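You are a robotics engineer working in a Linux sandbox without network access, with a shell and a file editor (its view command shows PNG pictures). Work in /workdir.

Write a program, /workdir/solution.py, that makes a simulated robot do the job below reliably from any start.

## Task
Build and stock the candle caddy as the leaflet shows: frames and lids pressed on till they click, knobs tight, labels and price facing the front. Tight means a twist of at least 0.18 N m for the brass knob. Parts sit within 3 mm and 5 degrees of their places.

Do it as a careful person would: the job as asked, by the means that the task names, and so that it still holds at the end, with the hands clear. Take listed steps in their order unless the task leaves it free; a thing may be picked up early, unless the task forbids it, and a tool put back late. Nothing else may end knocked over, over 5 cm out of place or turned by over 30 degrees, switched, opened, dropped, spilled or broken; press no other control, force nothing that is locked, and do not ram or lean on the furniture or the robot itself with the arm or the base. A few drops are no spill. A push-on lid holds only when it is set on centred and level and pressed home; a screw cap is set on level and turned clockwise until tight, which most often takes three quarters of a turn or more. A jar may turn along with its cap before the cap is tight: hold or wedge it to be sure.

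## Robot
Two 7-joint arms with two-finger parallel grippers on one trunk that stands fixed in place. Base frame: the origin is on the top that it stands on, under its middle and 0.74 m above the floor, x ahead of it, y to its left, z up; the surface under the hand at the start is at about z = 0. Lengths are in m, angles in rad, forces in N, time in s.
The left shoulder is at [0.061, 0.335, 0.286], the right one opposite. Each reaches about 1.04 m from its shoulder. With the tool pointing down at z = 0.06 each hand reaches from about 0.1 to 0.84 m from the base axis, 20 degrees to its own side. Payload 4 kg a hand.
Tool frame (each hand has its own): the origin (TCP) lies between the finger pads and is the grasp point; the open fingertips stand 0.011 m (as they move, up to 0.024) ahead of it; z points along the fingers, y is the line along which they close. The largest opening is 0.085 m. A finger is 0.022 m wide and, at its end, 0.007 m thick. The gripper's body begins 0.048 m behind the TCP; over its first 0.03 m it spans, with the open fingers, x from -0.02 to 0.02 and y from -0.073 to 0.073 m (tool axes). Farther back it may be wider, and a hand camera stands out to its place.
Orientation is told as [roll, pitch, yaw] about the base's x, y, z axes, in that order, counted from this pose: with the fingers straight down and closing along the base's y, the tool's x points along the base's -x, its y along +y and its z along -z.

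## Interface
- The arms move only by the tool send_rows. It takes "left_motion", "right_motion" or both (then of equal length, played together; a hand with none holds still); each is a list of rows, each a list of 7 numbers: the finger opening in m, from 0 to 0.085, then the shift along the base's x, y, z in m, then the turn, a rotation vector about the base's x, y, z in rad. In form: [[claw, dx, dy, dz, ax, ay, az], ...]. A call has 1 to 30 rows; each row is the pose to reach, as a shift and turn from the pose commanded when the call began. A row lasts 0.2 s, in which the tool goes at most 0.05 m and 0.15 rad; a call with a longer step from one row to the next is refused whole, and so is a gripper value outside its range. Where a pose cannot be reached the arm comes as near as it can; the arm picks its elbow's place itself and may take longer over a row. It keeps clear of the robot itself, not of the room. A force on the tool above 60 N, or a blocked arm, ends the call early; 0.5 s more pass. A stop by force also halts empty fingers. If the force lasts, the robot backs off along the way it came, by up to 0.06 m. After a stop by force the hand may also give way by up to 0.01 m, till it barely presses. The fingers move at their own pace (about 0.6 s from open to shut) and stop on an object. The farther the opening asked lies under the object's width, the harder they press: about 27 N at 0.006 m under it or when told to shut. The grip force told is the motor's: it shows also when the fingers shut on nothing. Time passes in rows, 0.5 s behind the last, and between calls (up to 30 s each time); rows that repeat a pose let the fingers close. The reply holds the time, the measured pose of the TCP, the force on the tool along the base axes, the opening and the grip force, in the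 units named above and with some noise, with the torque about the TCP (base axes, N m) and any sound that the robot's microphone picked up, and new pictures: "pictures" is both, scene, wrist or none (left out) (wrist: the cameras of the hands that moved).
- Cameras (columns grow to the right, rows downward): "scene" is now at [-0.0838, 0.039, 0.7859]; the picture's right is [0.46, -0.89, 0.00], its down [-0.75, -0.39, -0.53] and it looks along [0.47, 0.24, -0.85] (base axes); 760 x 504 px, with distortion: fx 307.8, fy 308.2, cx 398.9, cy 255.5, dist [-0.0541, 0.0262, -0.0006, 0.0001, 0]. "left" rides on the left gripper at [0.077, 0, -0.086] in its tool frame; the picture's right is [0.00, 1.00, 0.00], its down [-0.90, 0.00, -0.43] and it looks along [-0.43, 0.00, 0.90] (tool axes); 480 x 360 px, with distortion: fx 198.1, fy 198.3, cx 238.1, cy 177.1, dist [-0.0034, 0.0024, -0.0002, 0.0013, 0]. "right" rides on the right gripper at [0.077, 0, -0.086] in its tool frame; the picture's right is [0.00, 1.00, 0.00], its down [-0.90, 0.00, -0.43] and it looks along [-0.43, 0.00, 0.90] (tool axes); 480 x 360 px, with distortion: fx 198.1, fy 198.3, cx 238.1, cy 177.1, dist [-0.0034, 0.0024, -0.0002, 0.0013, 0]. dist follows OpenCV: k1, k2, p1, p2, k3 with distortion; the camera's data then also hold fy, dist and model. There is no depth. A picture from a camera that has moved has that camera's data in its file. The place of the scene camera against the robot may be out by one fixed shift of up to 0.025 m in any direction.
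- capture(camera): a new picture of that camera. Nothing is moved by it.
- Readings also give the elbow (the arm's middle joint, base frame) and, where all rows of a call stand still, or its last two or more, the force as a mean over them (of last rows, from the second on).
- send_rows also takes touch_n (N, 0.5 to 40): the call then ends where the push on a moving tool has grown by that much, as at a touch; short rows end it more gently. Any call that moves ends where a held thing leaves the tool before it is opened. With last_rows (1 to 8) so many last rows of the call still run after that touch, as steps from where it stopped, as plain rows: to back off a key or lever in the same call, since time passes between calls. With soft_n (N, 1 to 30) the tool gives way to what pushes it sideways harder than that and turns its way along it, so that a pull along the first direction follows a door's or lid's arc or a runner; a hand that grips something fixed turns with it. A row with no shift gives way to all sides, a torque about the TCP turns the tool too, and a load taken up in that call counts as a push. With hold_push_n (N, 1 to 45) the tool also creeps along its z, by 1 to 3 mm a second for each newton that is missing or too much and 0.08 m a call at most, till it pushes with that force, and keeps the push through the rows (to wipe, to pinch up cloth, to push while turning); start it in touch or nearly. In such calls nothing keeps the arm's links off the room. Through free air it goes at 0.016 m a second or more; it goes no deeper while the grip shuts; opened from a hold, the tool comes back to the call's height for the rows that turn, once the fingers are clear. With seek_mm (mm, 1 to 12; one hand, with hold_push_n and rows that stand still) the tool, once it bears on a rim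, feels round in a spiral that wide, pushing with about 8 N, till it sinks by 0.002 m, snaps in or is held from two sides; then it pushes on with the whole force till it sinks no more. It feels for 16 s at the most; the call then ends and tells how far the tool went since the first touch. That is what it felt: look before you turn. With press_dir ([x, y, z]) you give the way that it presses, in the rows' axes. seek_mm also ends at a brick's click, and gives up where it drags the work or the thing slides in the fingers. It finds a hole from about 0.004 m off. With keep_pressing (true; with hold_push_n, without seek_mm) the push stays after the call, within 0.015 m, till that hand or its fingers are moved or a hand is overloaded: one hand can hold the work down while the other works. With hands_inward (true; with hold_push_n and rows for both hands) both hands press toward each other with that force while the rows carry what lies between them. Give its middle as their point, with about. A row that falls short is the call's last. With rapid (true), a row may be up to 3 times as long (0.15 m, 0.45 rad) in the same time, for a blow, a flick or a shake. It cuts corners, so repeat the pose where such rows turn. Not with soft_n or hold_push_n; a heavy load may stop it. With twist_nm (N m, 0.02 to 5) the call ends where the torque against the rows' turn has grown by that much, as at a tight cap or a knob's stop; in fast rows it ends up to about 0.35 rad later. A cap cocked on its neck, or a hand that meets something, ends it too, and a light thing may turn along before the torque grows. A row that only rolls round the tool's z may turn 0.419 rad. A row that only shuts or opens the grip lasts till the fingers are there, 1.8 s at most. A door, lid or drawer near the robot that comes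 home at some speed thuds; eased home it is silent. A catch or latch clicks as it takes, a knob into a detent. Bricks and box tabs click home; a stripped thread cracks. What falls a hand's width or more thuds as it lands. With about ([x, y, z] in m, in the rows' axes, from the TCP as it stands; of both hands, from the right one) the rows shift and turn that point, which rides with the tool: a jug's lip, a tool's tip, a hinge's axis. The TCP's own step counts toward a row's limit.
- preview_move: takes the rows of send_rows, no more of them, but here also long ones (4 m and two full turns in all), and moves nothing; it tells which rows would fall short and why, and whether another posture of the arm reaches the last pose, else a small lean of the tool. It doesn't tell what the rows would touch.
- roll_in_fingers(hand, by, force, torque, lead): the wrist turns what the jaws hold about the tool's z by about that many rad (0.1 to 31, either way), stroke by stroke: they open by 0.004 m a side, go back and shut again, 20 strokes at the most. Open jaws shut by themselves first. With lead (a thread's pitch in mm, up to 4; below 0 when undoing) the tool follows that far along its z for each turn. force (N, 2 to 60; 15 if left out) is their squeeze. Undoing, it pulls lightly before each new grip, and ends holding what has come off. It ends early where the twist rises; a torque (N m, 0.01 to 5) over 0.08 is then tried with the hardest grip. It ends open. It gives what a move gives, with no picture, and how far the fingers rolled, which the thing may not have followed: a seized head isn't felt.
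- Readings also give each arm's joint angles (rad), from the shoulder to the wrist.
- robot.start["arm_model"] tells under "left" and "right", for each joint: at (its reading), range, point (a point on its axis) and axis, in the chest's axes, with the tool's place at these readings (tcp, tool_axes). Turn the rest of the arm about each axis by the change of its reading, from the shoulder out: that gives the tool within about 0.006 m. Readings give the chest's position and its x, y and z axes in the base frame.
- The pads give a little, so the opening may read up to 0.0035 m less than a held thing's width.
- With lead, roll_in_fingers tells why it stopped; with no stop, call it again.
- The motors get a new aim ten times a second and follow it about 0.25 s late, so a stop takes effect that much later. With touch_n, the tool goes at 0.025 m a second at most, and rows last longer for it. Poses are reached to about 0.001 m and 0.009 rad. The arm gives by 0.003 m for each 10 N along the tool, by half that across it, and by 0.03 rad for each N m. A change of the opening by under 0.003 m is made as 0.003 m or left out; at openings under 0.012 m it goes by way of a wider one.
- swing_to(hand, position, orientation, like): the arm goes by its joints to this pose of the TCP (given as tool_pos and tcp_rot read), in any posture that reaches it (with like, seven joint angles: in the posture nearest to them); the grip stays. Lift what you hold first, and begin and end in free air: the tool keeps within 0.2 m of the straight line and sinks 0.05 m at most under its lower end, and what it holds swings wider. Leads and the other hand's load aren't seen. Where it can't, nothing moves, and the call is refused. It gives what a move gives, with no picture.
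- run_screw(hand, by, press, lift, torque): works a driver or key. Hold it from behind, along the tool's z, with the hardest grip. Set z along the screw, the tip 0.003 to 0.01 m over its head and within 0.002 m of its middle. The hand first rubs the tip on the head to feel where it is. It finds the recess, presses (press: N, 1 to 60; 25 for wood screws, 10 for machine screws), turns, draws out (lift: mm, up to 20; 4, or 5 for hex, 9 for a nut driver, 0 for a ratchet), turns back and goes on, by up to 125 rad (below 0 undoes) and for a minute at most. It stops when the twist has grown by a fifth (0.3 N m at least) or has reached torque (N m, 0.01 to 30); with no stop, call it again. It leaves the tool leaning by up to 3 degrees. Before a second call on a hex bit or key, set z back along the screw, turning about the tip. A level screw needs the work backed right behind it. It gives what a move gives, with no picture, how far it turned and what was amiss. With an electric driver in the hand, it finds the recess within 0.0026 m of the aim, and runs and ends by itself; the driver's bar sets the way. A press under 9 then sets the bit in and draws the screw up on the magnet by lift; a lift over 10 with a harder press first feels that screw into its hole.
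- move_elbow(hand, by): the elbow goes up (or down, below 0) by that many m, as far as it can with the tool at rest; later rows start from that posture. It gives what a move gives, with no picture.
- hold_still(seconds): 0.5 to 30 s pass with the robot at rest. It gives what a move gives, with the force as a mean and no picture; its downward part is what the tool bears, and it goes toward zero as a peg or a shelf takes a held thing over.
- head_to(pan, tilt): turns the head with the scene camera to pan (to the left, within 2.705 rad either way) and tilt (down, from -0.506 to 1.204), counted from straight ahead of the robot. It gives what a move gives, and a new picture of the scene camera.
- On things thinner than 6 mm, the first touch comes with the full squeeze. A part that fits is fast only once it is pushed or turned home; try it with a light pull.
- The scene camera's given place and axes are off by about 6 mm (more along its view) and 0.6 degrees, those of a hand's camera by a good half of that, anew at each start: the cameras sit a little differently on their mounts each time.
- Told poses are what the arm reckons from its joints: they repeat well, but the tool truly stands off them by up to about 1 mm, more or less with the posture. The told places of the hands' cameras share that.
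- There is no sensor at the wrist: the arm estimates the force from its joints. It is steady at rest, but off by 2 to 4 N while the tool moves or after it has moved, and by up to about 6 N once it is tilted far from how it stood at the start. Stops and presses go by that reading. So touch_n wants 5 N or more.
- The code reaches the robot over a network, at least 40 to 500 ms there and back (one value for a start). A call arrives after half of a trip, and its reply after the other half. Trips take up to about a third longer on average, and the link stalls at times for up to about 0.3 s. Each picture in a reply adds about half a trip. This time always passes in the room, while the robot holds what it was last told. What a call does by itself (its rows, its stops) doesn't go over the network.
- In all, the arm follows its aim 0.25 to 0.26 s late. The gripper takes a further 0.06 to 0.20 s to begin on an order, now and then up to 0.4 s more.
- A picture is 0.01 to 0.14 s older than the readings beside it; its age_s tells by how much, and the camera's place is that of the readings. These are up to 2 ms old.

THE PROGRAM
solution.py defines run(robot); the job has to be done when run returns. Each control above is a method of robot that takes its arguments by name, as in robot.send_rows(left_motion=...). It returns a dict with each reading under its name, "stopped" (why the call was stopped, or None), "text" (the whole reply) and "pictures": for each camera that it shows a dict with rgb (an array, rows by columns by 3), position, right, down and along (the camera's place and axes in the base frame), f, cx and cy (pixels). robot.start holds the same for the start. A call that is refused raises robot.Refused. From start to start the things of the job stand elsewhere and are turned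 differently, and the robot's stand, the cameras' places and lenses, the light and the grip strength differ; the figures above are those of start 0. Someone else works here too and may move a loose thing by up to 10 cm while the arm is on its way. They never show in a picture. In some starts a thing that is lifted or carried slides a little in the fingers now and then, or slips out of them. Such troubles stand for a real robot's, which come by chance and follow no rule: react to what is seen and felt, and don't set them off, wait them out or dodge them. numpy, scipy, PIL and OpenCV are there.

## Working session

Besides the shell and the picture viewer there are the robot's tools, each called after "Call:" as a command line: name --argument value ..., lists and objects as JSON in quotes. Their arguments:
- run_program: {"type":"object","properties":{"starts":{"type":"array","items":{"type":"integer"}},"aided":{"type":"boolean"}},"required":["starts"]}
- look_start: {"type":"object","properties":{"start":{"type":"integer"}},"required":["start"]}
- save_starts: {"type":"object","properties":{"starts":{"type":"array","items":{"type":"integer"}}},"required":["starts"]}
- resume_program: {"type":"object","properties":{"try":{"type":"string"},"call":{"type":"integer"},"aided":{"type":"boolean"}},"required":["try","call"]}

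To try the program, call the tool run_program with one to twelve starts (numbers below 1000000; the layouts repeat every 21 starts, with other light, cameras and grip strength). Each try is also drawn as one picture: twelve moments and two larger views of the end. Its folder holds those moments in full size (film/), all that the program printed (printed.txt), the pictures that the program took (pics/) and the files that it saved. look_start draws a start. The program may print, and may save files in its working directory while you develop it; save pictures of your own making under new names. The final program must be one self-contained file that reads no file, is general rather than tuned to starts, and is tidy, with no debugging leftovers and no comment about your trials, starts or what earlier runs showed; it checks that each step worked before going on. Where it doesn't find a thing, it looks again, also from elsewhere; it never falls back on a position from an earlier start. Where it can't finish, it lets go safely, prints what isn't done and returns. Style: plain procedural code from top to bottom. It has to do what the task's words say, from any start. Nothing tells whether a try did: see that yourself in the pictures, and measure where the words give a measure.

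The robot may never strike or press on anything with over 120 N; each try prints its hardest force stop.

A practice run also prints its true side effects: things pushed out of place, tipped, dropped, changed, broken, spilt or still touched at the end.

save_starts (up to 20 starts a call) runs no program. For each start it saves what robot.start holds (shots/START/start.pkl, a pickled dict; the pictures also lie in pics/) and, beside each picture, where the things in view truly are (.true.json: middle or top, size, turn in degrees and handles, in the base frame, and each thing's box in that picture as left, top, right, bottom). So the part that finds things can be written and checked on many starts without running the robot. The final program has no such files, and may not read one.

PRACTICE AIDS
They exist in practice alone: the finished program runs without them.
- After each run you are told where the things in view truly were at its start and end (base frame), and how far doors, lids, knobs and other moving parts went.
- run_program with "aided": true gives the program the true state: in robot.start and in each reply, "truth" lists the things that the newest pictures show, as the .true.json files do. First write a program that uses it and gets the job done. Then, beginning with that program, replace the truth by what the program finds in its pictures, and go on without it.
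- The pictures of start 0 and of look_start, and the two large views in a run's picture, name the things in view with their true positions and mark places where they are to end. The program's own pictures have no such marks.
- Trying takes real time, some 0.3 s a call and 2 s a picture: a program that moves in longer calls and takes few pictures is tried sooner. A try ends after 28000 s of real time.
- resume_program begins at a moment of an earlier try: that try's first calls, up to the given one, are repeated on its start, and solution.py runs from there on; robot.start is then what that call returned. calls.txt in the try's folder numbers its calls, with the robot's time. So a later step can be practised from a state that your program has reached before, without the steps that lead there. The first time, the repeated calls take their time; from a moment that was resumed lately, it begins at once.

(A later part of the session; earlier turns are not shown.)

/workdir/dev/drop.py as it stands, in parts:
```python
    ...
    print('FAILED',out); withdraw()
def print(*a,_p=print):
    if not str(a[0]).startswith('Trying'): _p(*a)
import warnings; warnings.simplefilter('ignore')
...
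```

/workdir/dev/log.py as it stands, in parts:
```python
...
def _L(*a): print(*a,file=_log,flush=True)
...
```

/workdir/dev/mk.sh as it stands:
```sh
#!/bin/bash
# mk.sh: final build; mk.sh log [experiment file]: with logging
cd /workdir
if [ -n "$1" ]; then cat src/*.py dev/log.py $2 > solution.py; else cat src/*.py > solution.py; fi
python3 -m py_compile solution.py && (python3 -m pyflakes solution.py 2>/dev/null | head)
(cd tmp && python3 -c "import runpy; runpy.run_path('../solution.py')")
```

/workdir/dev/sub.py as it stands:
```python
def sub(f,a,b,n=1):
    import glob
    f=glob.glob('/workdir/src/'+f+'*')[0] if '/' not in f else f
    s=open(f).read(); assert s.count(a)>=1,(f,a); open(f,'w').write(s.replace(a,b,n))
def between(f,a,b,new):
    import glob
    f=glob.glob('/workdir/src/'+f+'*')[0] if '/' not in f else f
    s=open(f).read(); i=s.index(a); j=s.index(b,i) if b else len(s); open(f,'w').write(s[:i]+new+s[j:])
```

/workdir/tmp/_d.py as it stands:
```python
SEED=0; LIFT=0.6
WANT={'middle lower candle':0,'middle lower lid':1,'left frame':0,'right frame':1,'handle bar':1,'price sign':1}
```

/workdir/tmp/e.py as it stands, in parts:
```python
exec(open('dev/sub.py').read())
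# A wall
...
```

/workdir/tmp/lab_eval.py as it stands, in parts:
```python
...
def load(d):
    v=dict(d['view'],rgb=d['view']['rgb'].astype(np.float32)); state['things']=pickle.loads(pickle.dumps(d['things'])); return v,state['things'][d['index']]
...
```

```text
truly, at the start (base frame, m): caddy base middle [0.389, 0.217, 0.018], turned 100.0 degrees; upper tier middle [0.543, 0.264, 0.014], turned 89.0 degrees; wooden handle bar middle [0.212, 0.377, 0.008], turned 81.0 degrees; small brown candle middle [0.446, 0.468, 0.031], turned 122.0 degrees; small green candle middle [0.424, 0.551, 0.031], turned 35.0 degrees; small brown candle middle [0.458, 0.66, 0.031], turned 179.0 degrees; small green candle middle [0.323, 0.476, 0.031], turned 147.0 degrees; small brown candle middle [0.303, 0.567, 0.031], turned -72.0 degrees; chalk price sign middle [0.563, 0.663, 0.023], turned 64.0 degrees; end frame middle [0.25, -0.143, 0.131], turned 78.0 degrees; brass knob middle [0.574, 0.48, 0.012], turned 71.0 degrees; end frame middle [0.268, -0.055, 0.131], turned 78.0 degrees; brass knob middle [0.58, 0.563, 0.012], turned 98.0 degrees; small candle lid middle [0.532, 0.029, 0.009], turned 85.0 degrees; small candle lid middle [0.572, -0.061, 0.009], turned -93.0 degrees; small candle lid middle [0.445, -0.191, 0.009], turned 85.0 degrees
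truly, at the end (base frame, m): caddy base middle [0.389, 0.217, 0.018], turned 100.0 degrees; upper tier middle [0.543, 0.264, 0.014], turned 89.0 degrees; wooden handle bar middle [0.212, 0.377, 0.008], turned 81.0 degrees; small brown candle middle [0.446, 0.468, 0.031], turned 122.0 degrees; small green candle middle [0.424, 0.551, 0.031], turned 35.0 degrees; small brown candle middle [0.458, 0.66, 0.031], turned 179.0 degrees; small green candle middle [0.323, 0.476, 0.031], turned 147.0 degrees; small brown candle middle [0.303, 0.567, 0.031], turned -72.0 degrees; chalk price sign middle [0.563, 0.663, 0.023], turned 64.0 degrees; end frame middle [0.25, -0.143, 0.131], turned 78.0 degrees; brass knob middle [0.574, 0.48, 0.012], turned 71.0 degrees; end frame middle [0.268, -0.055, 0.131], turned 78.0 degrees; brass knob middle [0.58, 0.563, 0.012], turned 98.0 degrees; small candle lid middle [0.532, 0.029, 0.009], turned 85.0 degrees; small candle lid middle [0.572, -0.061, 0.009], turned -93.0 degrees; small candle lid middle [0.445, -0.191, 0.009], turned 85.0 degrees
^^^^^^^^^^^^^^^^^^^^^^^^^^^^^^^^^^^^^^^^^^^^^^^^^^^^^
       *( ['STOP',r['stopped'].split('): ')[-1][:45]] if r.get('stopped') else []),*(['HEARD',r['heard']] if r.get('heard') else []))
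       ^^^^^^^^^^^^^^^^^^^^^^^^^^^^^^^^^^^^^^^^^^^^^^^^^^^^^^^^^^^^^^^^^^^^^^^^^^^^^^^^^^^^^^^^^^^^^^^^^^^^^^^^^^^^^^^^^^^^^^^^^^^^^^
  File "solution.py", line 1850, in _L
    def _L(*a): print(*a,file=_log,flush=True)
                ~~~~~^^^^^^^^^^^^^^^^^^^^^^^^^
TypeError: print() got an unexpected keyword argument 'file'

During handling of the above exception, another exception occurred:

Traceback (most recent call last):
  File "solution.py", line 1958, in _run
    try: (_G.get('_experiment') or inner)(robot)
         ~~~~~~~~~~~~~~~~~~~~~~~~~~~~~~~~^^^^^^^
  File "solution.py", line 1980, in _experiment
    persist(survey)
    ~~~~~~~^^^^^^^^
  File "solution.py", line 1854, in <lambda>
    inner=_G[name]; _G[name]=lambda *a,**k: f(inner,*a,**k)
                                            ~^^^^^^^^^^^^^^
  File "solution.py", line 1921, in _per
    return inner(act,*a)
  File "solution.py", line 1521, in persist
    return action(*arguments)
  File "solution.py", line 1920, in act
    except Exception: _L('!!! CRASH',_tb.format_exc()[-1500:]); raise
                      ~~^^^^^^^^^^^^^^^^^^^^^^^^^^^^^^^^^^^^^^
  File "solution.py", line 1850, in _L
    def _L(*a): print(*a,file=_log,flush=True)
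                ~~~~~^^^^^^^^^^^^^^^^^^^^^^^^^
TypeError: print() got an unexpected keyword argument 'file'

During handling of the above exception, another exception occurred:

Traceback (most recent call last):
  File "solution.py", line 1854, in <lambda>
    inner=_G[name]; _G[name]=lambda *a,**k: f(inner,*a,**k)
                                            ~^^^^^^^^^^^^^^
  File "solution.py", line 1961, in _run
    _L(f"END calls {_S['calls']} t{state['readings']['t']:.0f} real {_time.time()-_S['t0']:.0f} cpu {_time.process_time():.0f}")
    ~~^^^^^^^^^^^^^^^^^^^^^^^^^^^^^^^^^^^^^^^^^^^^^^^^^^^^^^^^^^^^^^^^^^^^^^^^^^^^^^^^^^^^^^^^^^^^^^^^^^^^^^^^^^^^^^^^^^^^^^^^^^
  File "solution.py", line 1850, in _L
    def _L(*a): print(*a,file=_log,flush=True)
                ~~~~~^^^^^^^^^^^^^^^^^^^^^^^^^
TypeError: print() got an unexpected keyword argument 'file'

start 69: the program crashed; ended at 2 s after 1 calls; force stops 0; side effects: none; picture: runs/037_start69/film.png
truly, at the start (base frame, m): caddy base middle [0.252, 0.19, 0.018], turned 92.0 degrees; upper tier middle [0.41, 0.184, 0.014], turned 84.0 degrees; wooden handle bar middle [0.147, 0.177, 0.008], turned -88.0 degrees; small brown candle middle [0.281, 0.428, 0.031], turned 132.0 degrees; small green candle middle [0.198, 0.389, 0.031], turned -104.0 degrees; small brown candle middle [0.271, 0.645, 0.031], turned 124.0 degrees; small green candle middle [0.204, 0.461, 0.031], turned 78.0 degrees; chalk price sign middle [0.357, 0.632, 0.023], turned 68.0 degrees; end frame middle [0.119, -0.178, 0.131], turned 97.0 degrees; brass knob middle [0.416, 0.433, 0.012], turned 79.0 degrees; end frame middle [0.108, -0.088, 0.131], turned 97.0 degrees; brass knob middle [0.296, 0.536,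 0.012], turned 81.0 degrees; small candle lid middle [0.393, -0.048, 0.009], turned 86.0 degrees; small candle lid middle [0.379, -0.121, 0.009], turned 97.0 degrees; small candle lid middle [0.419, -0.204, 0.009], turned -46.0 degrees; small candle lid middle [0.246, -0.081, 0.009], turned 64.0 degrees
truly, at the end (base frame, m): caddy base middle [0.252, 0.19, 0.018], turned 92.0 degrees; upper tier middle [0.41, 0.184, 0.014], turned 84.0 degrees; wooden handle bar middle [0.147, 0.177, 0.008], turned -88.0 degrees; small brown candle middle [0.281, 0.428, 0.031], turned 132.0 degrees; small green candle middle [0.198, 0.389, 0.031], turned -104.0 degrees; small brown candle middle [0.271, 0.645, 0.031], turned 124.0 degrees; small green candle middle [0.204, 0.461, 0.031], turned 78.0 degrees; chalk price sign middle [0.357, 0.632, 0.023], turned 68.0 degrees; end frame middle [0.119, -0.178, 0.131], turned 97.0 degrees; brass knob middle [0.416, 0.433, 0.012], turned 79.0 degrees; end frame middle [0.108, -0.088, 0.131], turned 97.0 degrees; brass knob middle [0.296, 0.536, 0.012], turned 81.0 degrees; small candle lid middle [0.393, -0.048, 0.009], turned 86.0 degrees; small candle lid middle [0.379, -0.121, 0.009], turned 97.0 degrees; small candle lid middle [0.419, -0.204, 0.009], turned -46.0 degrees; small candle lid middle [0.246, -0.081, 0.009], turned 64.0 degrees
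^^^^^^^^^^^^^^^^^^^^^^^^^^^^^^^^^^^^^^^^^^^^^^^^^^^^^
       *( ['STOP',r['stopped'].split('): ')[-1][:45]] if r.get('stopped') else []),*(['HEARD',r['heard']] if r.get('heard') else []))
       ^^^^^^^^^^^^^^^^^^^^^^^^^^^^^^^^^^^^^^^^^^^^^^^^^^^^^^^^^^^^^^^^^^^^^^^^^^^^^^^^^^^^^^^^^^^^^^^^^^^^^^^^^^^^^^^^^^^^^^^^^^^^^^
  File "solution.py", line 1850, in _L
    def _L(*a): print(*a,file=_log,flush=True)
                ~~~~~^^^^^^^^^^^^^^^^^^^^^^^^^
TypeError: print() got an unexpected keyword argument 'file'

During handling of the above exception, another exception occurred:

Traceback (most recent call last):
  File "solution.py", line 1958, in _run
    try: (_G.get('_experiment') or inner)(robot)
         ~~~~~~~~~~~~~~~~~~~~~~~~~~~~~~~~^^^^^^^
  File "solution.py", line 1980, in _experiment
    persist(survey)
    ~~~~~~~^^^^^^^^
  File "solution.py", line 1854, in <lambda>
    inner=_G[name]; _G[name]=lambda *a,**k: f(inner,*a,**k)
                                            ~^^^^^^^^^^^^^^
  File "solution.py", line 1921, in _per
    return inner(act,*a)
  File "solution.py", line 1521, in persist
    return action(*arguments)
  File "solution.py", line 1920, in act
    except Exception: _L('!!! CRASH',_tb.format_exc()[-1500:]); raise
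                      ~~^^^^^^^^^^^^^^^^^^^^^^^^^^^^^^^^^^^^^^
  File "solution.py", line 1850, in _L
    def _L(*a): print(*a,file=_log,flush=True)
                ~~~~~^^^^^^^^^^^^^^^^^^^^^^^^^
TypeError: print() got an unexpected keyword argument 'file'

During handling of the above exception, another exception occurred:

Traceback (most recent call last):
  File "solution.py", line 1854, in <lambda>
    inner=_G[name]; _G[name]=lambda *a,**k: f(inner,*a,**k)
                                            ~^^^^^^^^^^^^^^
  File "solution.py", line 1961, in _run
    _L(f"END calls {_S['calls']} t{state['readings']['t']:.0f} real {_time.time()-_S['t0']:.0f} cpu {_time.process_time():.0f}")
    ~~^^^^^^^^^^^^^^^^^^^^^^^^^^^^^^^^^^^^^^^^^^^^^^^^^^^^^^^^^^^^^^^^^^^^^^^^^^^^^^^^^^^^^^^^^^^^^^^^^^^^^^^^^^^^^^^^^^^^^^^^^^
  File "solution.py", line 1850, in _L
    def _L(*a): print(*a,file=_log,flush=True)
                ~~~~~^^^^^^^^^^^^^^^^^^^^^^^^^
TypeError: print() got an unexpected keyword argument 'file'

start 70: the program crashed; ended at 1 s after 1 calls; force stops 0; side effects: none; picture: runs/037_start70/film.png
truly, at the start (base frame, m): caddy base middle [0.37, 0.24, 0.018], turned 94.0 degrees; upper tier middle [0.555, 0.257, 0.014], turned 99.0 degrees; wooden handle bar middle [0.232, 0.228, 0.008], turned 104.0 degrees; small brown candle middle [0.445, 0.456, 0.031], turned -89.0 degrees; small green candle middle [0.458, 0.556, 0.031], turned 45.0 degrees; small brown candle middle [0.318, 0.701, 0.031], turned -44.0 degrees; small green candle middle [0.271, 0.505, 0.031], turned 101.0 degrees; small brown candle middle [0.354, 0.574, 0.031], turned 173.0 degrees; chalk price sign middle [0.557, 0.619, 0.023], turned 59.0 degrees;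 end frame middle [0.303, -0.16, 0.131], turned 117.0 degrees; brass knob middle [0.596, 0.455, 0.012], turned 111.0 degrees; end frame middle [0.262, -0.08, 0.131], turned 117.0 degrees; brass knob middle [0.544, 0.462, 0.012], turned 69.0 degrees; small candle lid middle [0.491, 0.05, 0.009], turned 94.0 degrees; small candle lid middle [0.568, -0.063, 0.009], turned 49.0 degrees; small candle lid middle [0.543, -0.188, 0.009], turned 95.0 degrees
truly, at the end (base frame, m): caddy base middle [0.37, 0.24, 0.018], turned 94.0 degrees; upper tier middle [0.555, 0.257, 0.014], turned 99.0 degrees; wooden handle bar middle [0.232, 0.228, 0.008], turned 104.0 degrees; small brown candle middle [0.445, 0.456, 0.031], turned -89.0 degrees; small green candle middle [0.458, 0.556, 0.031], turned 45.0 degrees; small brown candle middle [0.318, 0.701, 0.031], turned -44.0 degrees; small green candle middle [0.271, 0.505, 0.031], turned 101.0 degrees; small brown candle middle [0.354, 0.574, 0.031], turned 173.0 degrees; chalk price sign middle [0.557, 0.619, 0.023], turned 59.0 degrees; end frame middle [0.303, -0.16, 0.131], turned 117.0 degrees; brass knob middle [0.596, 0.455, 0.012], turned 111.0 degrees; end frame middle [0.262, -0.08, 0.131], turned 117.0 degrees; brass knob middle [0.544, 0.462, 0.012], turned 69.0 degrees; small candle lid middle [0.491, 0.05, 0.009], turned 94.0 degrees; small candle lid middle [0.568, -0.063, 0.009], turned 49.0 degrees; small candle lid middle [0.543, -0.188, 0.009], turned 95.0 degrees
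^^^^^^^^^^^^^^^^^^^^^^^^^^^^^^^^^^^^^^^^^^^^^^^^^^^^^
       *( ['STOP',r['stopped'].split('): ')[-1][:45]] if r.get('stopped') else []),*(['HEARD',r['heard']] if r.get('heard') else []))
       ^^^^^^^^^^^^^^^^^^^^^^^^^^^^^^^^^^^^^^^^^^^^^^^^^^^^^^^^^^^^^^^^^^^^^^^^^^^^^^^^^^^^^^^^^^^^^^^^^^^^^^^^^^^^^^^^^^^^^^^^^^^^^^
  File "solution.py", line 1850, in _L
    def _L(*a): print(*a,file=_log,flush=True)
                ~~~~~^^^^^^^^^^^^^^^^^^^^^^^^^
TypeError: print() got an unexpected keyword argument 'file'

During handling of the above exception, another exception occurred:

Traceback (most recent call last):
  File "solution.py", line 1958, in _run
    try: (_G.get('_experiment') or inner)(robot)
         ~~~~~~~~~~~~~~~~~~~~~~~~~~~~~~~~^^^^^^^
  File "solution.py", line 1980, in _experiment
    persist(survey)
    ~~~~~~~^^^^^^^^
  File "solution.py", line 1854, in <lambda>
    inner=_G[name]; _G[name]=lambda *a,**k: f(inner,*a,**k)
                                            ~^^^^^^^^^^^^^^
  File "solution.py", line 1921, in _per
    return inner(act,*a)
  File "solution.py", line 1521, in persist
    return action(*arguments)
  File "solution.py", line 1920, in act
    except Exception: _L('!!! CRASH',_tb.format_exc()[-1500:]); raise
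                      ~~^^^^^^^^^^^^^^^^^^^^^^^^^^^^^^^^^^^^^^
  File "solution.py", line 1850, in _L
    def _L(*a): print(*a,file=_log,flush=True)
                ~~~~~^^^^^^^^^^^^^^^^^^^^^^^^^
TypeError: print() got an unexpected keyword argument 'file'

During handling of the above exception, another exception occurred:

Traceback (most recent call last):
  File "solution.py", line 1854, in <lambda>
    inner=_G[name]; _G[name]=lambda *a,**k: f(inner,*a,**k)
                                            ~^^^^^^^^^^^^^^
  File "solution.py", line 1961, in _run
    _L(f"END calls {_S['calls']} t{state['readings']['t']:.0f} real {_time.time()-_S['t0']:.0f} cpu {_time.process_time():.0f}")
    ~~^^^^^^^^^^^^^^^^^^^^^^^^^^^^^^^^^^^^^^^^^^^^^^^^^^^^^^^^^^^^^^^^^^^^^^^^^^^^^^^^^^^^^^^^^^^^^^^^^^^^^^^^^^^^^^^^^^^^^^^^^^
  File "solution.py", line 1850, in _L
    def _L(*a): print(*a,file=_log,flush=True)
                ~~~~~^^^^^^^^^^^^^^^^^^^^^^^^^
TypeError: print() got an unexpected keyword argument 'file'

start 71: the program crashed; ended at 2 s after 1 calls; force stops 0; side effects: none; picture: runs/037_start71/film.png
truly, at the start (base frame, m): caddy base middle [0.356, 0.227, 0.018], turned 90.0 degrees; upper tier middle [0.551, 0.293, 0.014], turned 88.0 degrees; wooden handle bar middle [0.181, 0.273, 0.008], turned 90.0 degrees; small brown candle middle [0.443, 0.49, 0.031], turned 150.0 degrees; small green candle middle [0.434, 0.573, 0.031], turned 48.0 degrees; small brown candle middle [0.453, 0.664, 0.031], turned 78.0 degrees; small green candle middle [0.232, 0.536, 0.031], turned 94.0 degrees; small brown candle middle [0.333, 0.518, 0.031], turned 169.0 degrees; chalk price sign middle [0.526, 0.695, 0.023], turned 101.0 degrees; end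 frame middle [0.195, -0.064, 0.131], turned 82.0 degrees; brass knob middle [0.53, 0.482, 0.012], turned 91.0 degrees; end frame middle [0.208, 0.025, 0.131], turned 82.0 degrees; brass knob middle [0.526, 0.561, 0.012], turned -129.0 degrees; small candle lid middle [0.462, 0.13, 0.009], turned 101.0 degrees; small candle lid middle [0.501, 0.056, 0.009], turned 81.0 degrees; small candle lid middle [0.566, -0.065, 0.009], turned 110.0 degrees
truly, at the end (base frame, m): caddy base middle [0.356, 0.227, 0.018], turned 90.0 degrees; upper tier middle [0.551, 0.293, 0.014], turned 88.0 degrees; wooden handle bar middle [0.181, 0.273, 0.008], turned 90.0 degrees; small brown candle middle [0.443, 0.49, 0.031], turned 150.0 degrees; small green candle middle [0.434, 0.573, 0.031], turned 48.0 degrees; small brown candle middle [0.453, 0.664, 0.031], turned 78.0 degrees; small green candle middle [0.232, 0.536, 0.031], turned 94.0 degrees; small brown candle middle [0.333, 0.518, 0.031], turned 169.0 degrees; chalk price sign middle [0.526, 0.695, 0.023], turned 101.0 degrees; end frame middle [0.195, -0.064, 0.131], turned 82.0 degrees; brass knob middle [0.53, 0.482, 0.012], turned 91.0 degrees; end frame middle [0.208, 0.025, 0.131], turned 82.0 degrees; brass knob middle [0.526, 0.561, 0.012], turned -129.0 degrees; small candle lid middle [0.462, 0.13, 0.009], turned 101.0 degrees; small candle lid middle [0.501, 0.056, 0.009], turned 81.0 degrees; small candle lid middle [0.566, -0.065, 0.009], turned 110.0 degrees
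^^^^^^^^^^^^^^^^^^^^^^^^^^^^^^^^^^^^^^^^^^^^^^^^^^^^^
       *( ['STOP',r['stopped'].split('): ')[-1][:45]] if r.get('stopped') else []),*(['HEARD',r['heard']] if r.get('heard') else []))
       ^^^^^^^^^^^^^^^^^^^^^^^^^^^^^^^^^^^^^^^^^^^^^^^^^^^^^^^^^^^^^^^^^^^^^^^^^^^^^^^^^^^^^^^^^^^^^^^^^^^^^^^^^^^^^^^^^^^^^^^^^^^^^^
  File "solution.py", line 1850, in _L
    def _L(*a): print(*a,file=_log,flush=True)
                ~~~~~^^^^^^^^^^^^^^^^^^^^^^^^^
TypeError: print() got an unexpected keyword argument 'file'

During handling of the above exception, another exception occurred:

Traceback (most recent call last):
  File "solution.py", line 1958, in _run
    try: (_G.get('_experiment') or inner)(robot)
         ~~~~~~~~~~~~~~~~~~~~~~~~~~~~~~~~^^^^^^^
  File "solution.py", line 1980, in _experiment
    persist(survey)
    ~~~~~~~^^^^^^^^
  File "solution.py", line 1854, in <lambda>
    inner=_G[name]; _G[name]=lambda *a,**k: f(inner,*a,**k)
                                            ~^^^^^^^^^^^^^^
  File "solution.py", line 1921, in _per
    return inner(act,*a)
  File "solution.py", line 1521, in persist
    return action(*arguments)
  File "solution.py", line 1920, in act
    except Exception: _L('!!! CRASH',_tb.format_exc()[-1500:]); raise
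                      ~~^^^^^^^^^^^^^^^^^^^^^^^^^^^^^^^^^^^^^^
  File "solution.py", line 1850, in _L
    def _L(*a): print(*a,file=_log,flush=True)
                ~~~~~^^^^^^^^^^^^^^^^^^^^^^^^^
TypeError: print() got an unexpected keyword argument 'file'

During handling of the above exception, another exception occurred:

Traceback (most recent call last):
  File "solution.py", line 1854, in <lambda>
    inner=_G[name]; _G[name]=lambda *a,**k: f(inner,*a,**k)
                                            ~^^^^^^^^^^^^^^
  File "solution.py", line 1961, in _run
    _L(f"END calls {_S['calls']} t{state['readings']['t']:.0f} real {_time.time()-_S['t0']:.0f} cpu {_time.process_time():.0f}")
    ~~^^^^^^^^^^^^^^^^^^^^^^^^^^^^^^^^^^^^^^^^^^^^^^^^^^^^^^^^^^^^^^^^^^^^^^^^^^^^^^^^^^^^^^^^^^^^^^^^^^^^^^^^^^^^^^^^^^^^^^^^^^
  File "solution.py", line 1850, in _L
    def _L(*a): print(*a,file=_log,flush=True)
                ~~~~~^^^^^^^^^^^^^^^^^^^^^^^^^
TypeError: print() got an unexpected keyword argument 'file'

start 72: the program crashed; ended at 1 s after 1 calls; force stops 0; side effects: none; picture: runs/037_start72/film.png
truly, at the start (base frame, m): caddy base middle [0.356, 0.222, 0.018], turned -100.0 degrees; upper tier middle [0.51, 0.236, 0.014], turned 90.0 degrees; wooden handle bar middle [0.171, 0.199, 0.008], turned 86.0 degrees; small brown candle middle [0.375, 0.44, 0.031], turned 125.0 degrees; small green candle middle [0.392, 0.529, 0.031], turned 52.0 degrees; small brown candle middle [0.405, 0.649, 0.031], turned 67.0 degrees; small green candle middle [0.253, 0.444, 0.031], turned 77.0 degrees; small brown candle middle [0.244, 0.541, 0.031], turned 115.0 degrees; chalk price sign middle [0.501, 0.583, 0.023], turned 120.0 degrees;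 end frame middle [0.246, -0.194, 0.131], turned 114.0 degrees; brass knob middle [0.535, 0.429, 0.012], turned 96.0 degrees; end frame middle [0.209, -0.111, 0.131], turned 114.0 degrees; brass knob middle [0.486, 0.439, 0.012], turned 67.0 degrees; small candle lid middle [0.51, -0.007, 0.009], turned 98.0 degrees; small candle lid middle [0.525, -0.11, 0.009], turned 102.0 degrees; small candle lid middle [0.427, -0.224, 0.009], turned 83.0 degrees
truly, at the end (base frame, m): caddy base middle [0.356, 0.222, 0.018], turned -100.0 degrees; upper tier middle [0.51, 0.236, 0.014], turned 90.0 degrees; wooden handle bar middle [0.171, 0.199, 0.008], turned 86.0 degrees; small brown candle middle [0.375, 0.44, 0.031], turned 125.0 degrees; small green candle middle [0.392, 0.529, 0.031], turned 52.0 degrees; small brown candle middle [0.405, 0.649, 0.031], turned 67.0 degrees; small green candle middle [0.253, 0.444, 0.031], turned 77.0 degrees; small brown candle middle [0.244, 0.541, 0.031], turned 115.0 degrees; chalk price sign middle [0.501, 0.583, 0.023], turned 120.0 degrees; end frame middle [0.246, -0.194, 0.131], turned 114.0 degrees; brass knob middle [0.535, 0.429, 0.012], turned 96.0 degrees; end frame middle [0.209, -0.111, 0.131], turned 114.0 degrees; brass knob middle [0.486, 0.439, 0.012], turned 67.0 degrees; small candle lid middle [0.51, -0.007, 0.009], turned 98.0 degrees; small candle lid middle [0.525, -0.11, 0.009], turned 102.0 degrees; small candle lid middle [0.427, -0.224, 0.009], turned 83.0 degrees
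^^^^^^^^^^^^^^^^^^^^^^^^^^^^^^^^^^^^^^^^^^^^^^^^^^^^^
       *( ['STOP',r['stopped'].split('): ')[-1][:45]] if r.get('stopped') else []),*(['HEARD',r['heard']] if r.get('heard') else []))
       ^^^^^^^^^^^^^^^^^^^^^^^^^^^^^^^^^^^^^^^^^^^^^^^^^^^^^^^^^^^^^^^^^^^^^^^^^^^^^^^^^^^^^^^^^^^^^^^^^^^^^^^^^^^^^^^^^^^^^^^^^^^^^^
  File "solution.py", line 1850, in _L
    def _L(*a): print(*a,file=_log,flush=True)
                ~~~~~^^^^^^^^^^^^^^^^^^^^^^^^^
TypeError: print() got an unexpected keyword argument 'file'

During handling of the above exception, another exception occurred:

Traceback (most recent call last):
  File "solution.py", line 1958, in _run
    try: (_G.get('_experiment') or inner)(robot)
         ~~~~~~~~~~~~~~~~~~~~~~~~~~~~~~~~^^^^^^^
  File "solution.py", line 1980, in _experiment
    persist(survey)
    ~~~~~~~^^^^^^^^
  File "solution.py", line 1854, in <lambda>
    inner=_G[name]; _G[name]=lambda *a,**k: f(inner,*a,**k)
                                            ~^^^^^^^^^^^^^^
  File "solution.py", line 1921, in _per
    return inner(act,*a)
  File "solution.py", line 1521, in persist
    return action(*arguments)
  File "solution.py", line 1920, in act
    except Exception: _L('!!! CRASH',_tb.format_exc()[-1500:]); raise
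                      ~~^^^^^^^^^^^^^^^^^^^^^^^^^^^^^^^^^^^^^^
  File "solution.py", line 1850, in _L
    def _L(*a): print(*a,file=_log,flush=True)
                ~~~~~^^^^^^^^^^^^^^^^^^^^^^^^^
TypeError: print() got an unexpected keyword argument 'file'

During handling of the above exception, another exception occurred:

Traceback (most recent call last):
  File "solution.py", line 1854, in <lambda>
    inner=_G[name]; _G[name]=lambda *a,**k: f(inner,*a,**k)
                                            ~^^^^^^^^^^^^^^
  File "solution.py", line 1961, in _run
    _L(f"END calls {_S['calls']} t{state['readings']['t']:.0f} real {_time.time()-_S['t0']:.0f} cpu {_time.process_time():.0f}")
    ~~^^^^^^^^^^^^^^^^^^^^^^^^^^^^^^^^^^^^^^^^^^^^^^^^^^^^^^^^^^^^^^^^^^^^^^^^^^^^^^^^^^^^^^^^^^^^^^^^^^^^^^^^^^^^^^^^^^^^^^^^^^
  File "solution.py", line 1850, in _L
    def _L(*a): print(*a,file=_log,flush=True)
                ~~~~~^^^^^^^^^^^^^^^^^^^^^^^^^
TypeError: print() got an unexpected keyword argument 'file'

start 73: the program crashed; ended at 2 s after 1 calls; force stops 0; side effects: none; picture: runs/037_start73/film.png
truly, at the start (base frame, m): caddy base middle [0.297, 0.232, 0.018], turned 80.0 degrees; upper tier middle [0.449, 0.277, 0.014], turned 92.0 degrees; wooden handle bar middle [0.161, 0.358, 0.008], turned -88.0 degrees; small brown candle middle [0.342, 0.488, 0.031], turned 136.0 degrees; small green candle middle [0.315, 0.57, 0.031], turned 59.0 degrees; small brown candle middle [0.356, 0.686, 0.031], turned 116.0 degrees; small green candle middle [0.262, 0.451, 0.031], turned 62.0 degrees; small brown candle middle [0.232, 0.581, 0.031], turned 143.0 degrees; chalk price sign middle [0.477, 0.678, 0.023], turned 59.0 degrees;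 end frame middle [0.248, -0.095, 0.131], turned 119.0 degrees; brass knob middle [0.463, 0.481, 0.012], turned -115.0 degrees; end frame middle [0.204, -0.016, 0.131], turned 119.0 degrees; brass knob middle [0.493, 0.576, 0.012], turned 119.0 degrees; small candle lid middle [0.457, 0.056, 0.009], turned 77.0 degrees; small candle lid middle [0.427, -0.045, 0.009], turned 98.0 degrees; small candle lid middle [0.445, -0.192, 0.009], turned 86.0 degrees
truly, at the end (base frame, m): caddy base middle [0.297, 0.232, 0.018], turned 80.0 degrees; upper tier middle [0.449, 0.277, 0.014], turned 92.0 degrees; wooden handle bar middle [0.161, 0.358, 0.008], turned -88.0 degrees; small brown candle middle [0.342, 0.488, 0.031], turned 136.0 degrees; small green candle middle [0.315, 0.57, 0.031], turned 59.0 degrees; small brown candle middle [0.356, 0.686, 0.031], turned 116.0 degrees; small green candle middle [0.262, 0.451, 0.031], turned 62.0 degrees; small brown candle middle [0.232, 0.581, 0.031], turned 143.0 degrees; chalk price sign middle [0.477, 0.678, 0.023], turned 59.0 degrees; end frame middle [0.248, -0.095, 0.131], turned 119.0 degrees; brass knob middle [0.463, 0.481, 0.012], turned -115.0 degrees; end frame middle [0.204, -0.016, 0.131], turned 119.0 degrees; brass knob middle [0.493, 0.576, 0.012], turned 119.0 degrees; small candle lid middle [0.457, 0.056, 0.009], turned 77.0 degrees; small candle lid middle [0.427, -0.045, 0.009], turned 98.0 degrees; small candle lid middle [0.445, -0.192, 0.009], turned 86.0 degrees
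^^^^^^^^^^^^^^^^^^^^^^^^^^^^^^^^^^^^^^^^^^^^^^^^^^^^^
       *( ['STOP',r['stopped'].split('): ')[-1][:45]] if r.get('stopped') else []),*(['HEARD',r['heard']] if r.get('heard') else []))
       ^^^^^^^^^^^^^^^^^^^^^^^^^^^^^^^^^^^^^^^^^^^^^^^^^^^^^^^^^^^^^^^^^^^^^^^^^^^^^^^^^^^^^^^^^^^^^^^^^^^^^^^^^^^^^^^^^^^^^^^^^^^^^^
  File "solution.py", line 1850, in _L
    def _L(*a): print(*a,file=_log,flush=True)
                ~~~~~^^^^^^^^^^^^^^^^^^^^^^^^^
TypeError: print() got an unexpected keyword argument 'file'

During handling of the above exception, another exception occurred:

Traceback (most recent call last):
  File "solution.py", line 1958, in _run
    try: (_G.get('_experiment') or inner)(robot)
         ~~~~~~~~~~~~~~~~~~~~~~~~~~~~~~~~^^^^^^^
  File "solution.py", line 1980, in _experiment
    persist(survey)
    ~~~~~~~^^^^^^^^
  File "solution.py", line 1854, in <lambda>
    inner=_G[name]; _G[name]=lambda *a,**k: f(inner,*a,**k)
                                            ~^^^^^^^^^^^^^^
  File "solution.py", line 1921, in _per
    return inner(act,*a)
  File "solution.py", line 1521, in persist
    return action(*arguments)
  File "solution.py", line 1920, in act
    except Exception: _L('!!! CRASH',_tb.format_exc()[-1500:]); raise
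                      ~~^^^^^^^^^^^^^^^^^^^^^^^^^^^^^^^^^^^^^^
  File "solution.py", line 1850, in _L
    def _L(*a): print(*a,file=_log,flush=True)
                ~~~~~^^^^^^^^^^^^^^^^^^^^^^^^^
TypeError: print() got an unexpected keyword argument 'file'

During handling of the above exception, another exception occurred:

Traceback (most recent call last):
  File "solution.py", line 1854, in <lambda>
    inner=_G[name]; _G[name]=lambda *a,**k: f(inner,*a,**k)
                                            ~^^^^^^^^^^^^^^
  File "solution.py", line 1961, in _run
    _L(f"END calls {_S['calls']} t{state['readings']['t']:.0f} real {_time.time()-_S['t0']:.0f} cpu {_time.process_time():.0f}")
    ~~^^^^^^^^^^^^^^^^^^^^^^^^^^^^^^^^^^^^^^^^^^^^^^^^^^^^^^^^^^^^^^^^^^^^^^^^^^^^^^^^^^^^^^^^^^^^^^^^^^^^^^^^^^^^^^^^^^^^^^^^^^
  File "solution.py", line 1850, in _L
    def _L(*a): print(*a,file=_log,flush=True)
                ~~~~~^^^^^^^^^^^^^^^^^^^^^^^^^
TypeError: print() got an unexpected keyword argument 'file'

start 75: the program crashed; ended at 1 s after 1 calls; force stops 0; side effects: none; picture: runs/037_start75/film.png
truly, at the start (base frame, m): caddy base middle [0.403, 0.223, 0.018], turned 96.0 degrees; upper tier middle [0.549, 0.275, 0.014], turned 89.0 degrees; wooden handle bar middle [0.233, 0.236, 0.008], turned 84.0 degrees; small brown candle middle [0.434, 0.487, 0.031], turned 136.0 degrees; small green candle middle [0.458, 0.58, 0.031], turned 177.0 degrees; small brown candle middle [0.406, 0.675, 0.031], turned 117.0 degrees; small green candle middle [0.333, 0.514, 0.031], turned 81.0 degrees; small brown candle middle [0.319, 0.656, 0.031], turned 171.0 degrees; chalk price sign middle [0.569, 0.688, 0.023], turned 111.0 degrees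; end frame middle [0.329, -0.088, 0.131], turned 119.0 degrees; brass knob middle [0.502, 0.465, 0.012], turned 98.0 degrees; end frame middle [0.285, -0.01, 0.131], turned 119.0 degrees; brass knob middle [0.527, 0.574, 0.012], turned 71.0 degrees; small candle lid middle [0.528, 0.035, 0.009], turned 95.0 degrees; small candle lid middle [0.563, -0.062, 0.009], turned -175.0 degrees; small candle lid middle [0.454, -0.189, 0.009], turned -150.0 degrees
truly, at the end (base frame, m): caddy base middle [0.403, 0.223, 0.018], turned 96.0 degrees; upper tier middle [0.549, 0.275, 0.014], turned 89.0 degrees; wooden handle bar middle [0.233, 0.236, 0.008], turned 84.0 degrees; small brown candle middle [0.434, 0.487, 0.031], turned 136.0 degrees; small green candle middle [0.458, 0.58, 0.031], turned 177.0 degrees; small brown candle middle [0.406, 0.675, 0.031], turned 117.0 degrees; small green candle middle [0.333, 0.514, 0.031], turned 81.0 degrees; small brown candle middle [0.319, 0.656, 0.031], turned 171.0 degrees; chalk price sign middle [0.569, 0.688, 0.023], turned 111.0 degrees; end frame middle [0.329, -0.088, 0.131], turned 119.0 degrees; brass knob middle [0.502, 0.465, 0.012], turned 98.0 degrees; end frame middle [0.285, -0.01, 0.131], turned 119.0 degrees; brass knob middle [0.527, 0.574, 0.012], turned 71.0 degrees; small candle lid middle [0.528, 0.035, 0.009], turned 95.0 degrees; small candle lid middle [0.563, -0.062, 0.009], turned -175.0 degrees; small candle lid middle [0.454, -0.189, 0.009], turned -150.0 degrees
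^^^^^^^^^^^^^^^^^^^^^^^^^^^^^^^^^^^^^^^^^^^^^^^^^^^^^
       *( ['STOP',r['stopped'].split('): ')[-1][:45]] if r.get('stopped') else []),*(['HEARD',r['heard']] if r.get('heard') else []))
       ^^^^^^^^^^^^^^^^^^^^^^^^^^^^^^^^^^^^^^^^^^^^^^^^^^^^^^^^^^^^^^^^^^^^^^^^^^^^^^^^^^^^^^^^^^^^^^^^^^^^^^^^^^^^^^^^^^^^^^^^^^^^^^
  File "solution.py", line 1850, in _L
    def _L(*a): print(*a,file=_log,flush=True)
                ~~~~~^^^^^^^^^^^^^^^^^^^^^^^^^
TypeError: print() got an unexpected keyword argument 'file'

During handling of the above exception, another exception occurred:

Traceback (most recent call last):
  File "solution.py", line 1958, in _run
    try: (_G.get('_experiment') or inner)(robot)
         ~~~~~~~~~~~~~~~~~~~~~~~~~~~~~~~~^^^^^^^
  File "solution.py", line 1980, in _experiment
    persist(survey)
    ~~~~~~~^^^^^^^^
  File "solution.py", line 1854, in <lambda>
    inner=_G[name]; _G[name]=lambda *a,**k: f(inner,*a,**k)
                                            ~^^^^^^^^^^^^^^
  File "solution.py", line 1921, in _per
    return inner(act,*a)
  File "solution.py", line 1521, in persist
    return action(*arguments)
  File "solution.py", line 1920, in act
    except Exception: _L('!!! CRASH',_tb.format_exc()[-1500:]); raise
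                      ~~^^^^^^^^^^^^^^^^^^^^^^^^^^^^^^^^^^^^^^
  File "solution.py", line 1850, in _L
    def _L(*a): print(*a,file=_log,flush=True)
                ~~~~~^^^^^^^^^^^^^^^^^^^^^^^^^
TypeError: print() got an unexpected keyword argument 'file'

During handling of the above exception, another exception occurred:

Traceback (most recent call last):
  File "solution.py", line 1854, in <lambda>
    inner=_G[name]; _G[name]=lambda *a,**k: f(inner,*a,**k)
                                            ~^^^^^^^^^^^^^^
  File "solution.py", line 1961, in _run
    _L(f"END calls {_S['calls']} t{state['readings']['t']:.0f} real {_time.time()-_S['t0']:.0f} cpu {_time.process_time():.0f}")
    ~~^^^^^^^^^^^^^^^^^^^^^^^^^^^^^^^^^^^^^^^^^^^^^^^^^^^^^^^^^^^^^^^^^^^^^^^^^^^^^^^^^^^^^^^^^^^^^^^^^^^^^^^^^^^^^^^^^^^^^^^^^^
  File "solution.py", line 1850, in _L
    def _L(*a): print(*a,file=_log,flush=True)
                ~~~~~^^^^^^^^^^^^^^^^^^^^^^^^^
TypeError: print() got an unexpected keyword argument 'file'
```

```bash
cd /workdir; python3 - <<'P'
exec(open('dev/sub.py').read())
sub('dev/drop.py',"""def print(*a,_p=print):
    if not str(a[0]).startswith('Trying'): _p(*a)""","""def print(*a,_p=print,**k):
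    if not str(a[:1]).startswith("('Trying"): _p(*a,**k)""")
sub('dev/log.py',"""    try: (_G.get('_experiment') or inner)(robot)
""","""    try: (_G.get('_experiment') or inner)(robot)
    except Exception as e: print('CRASH',repr(e)[:100]); _L('!!! CRASH',_tb.format_exc()[-2000:])
""")
P
cat > dev/smoke.py <<'P'
# runs solution.py for a few calls against a stub robot
import pickle,runpy,os,glob,numpy as np
os.makedirs('/workdir/tmp/smoke',exist_ok=True); os.chdir('/workdir/tmp/smoke')
start=pickle.load(open('/workdir/shots/0/start.pkl','rb'))
class Done(BaseException): pass
class R:
    class Refused(Exception): pass
    n=0
    def __getattr__(s,name):
        def f(**k):
            R.n+=1
            if R.n>3: raise Done
            return dict(start,stopped=None,text='')
        return f
r=R(); r.start=start
try: runpy.run_path('/workdir/solution.py')['run'](r); print('SMOKE: returned early')
except Done: print('smoke ok')
P
echo 'python3 dev/smoke.py 2>&1 | tail -3' >> dev/mk.sh
cat dev/drop.py tmp/_d.py > tmp/_ex.py; dev/mk.sh log tmp/_ex.py; rm -rf runs/037_*
```

```text
smoke ok
```

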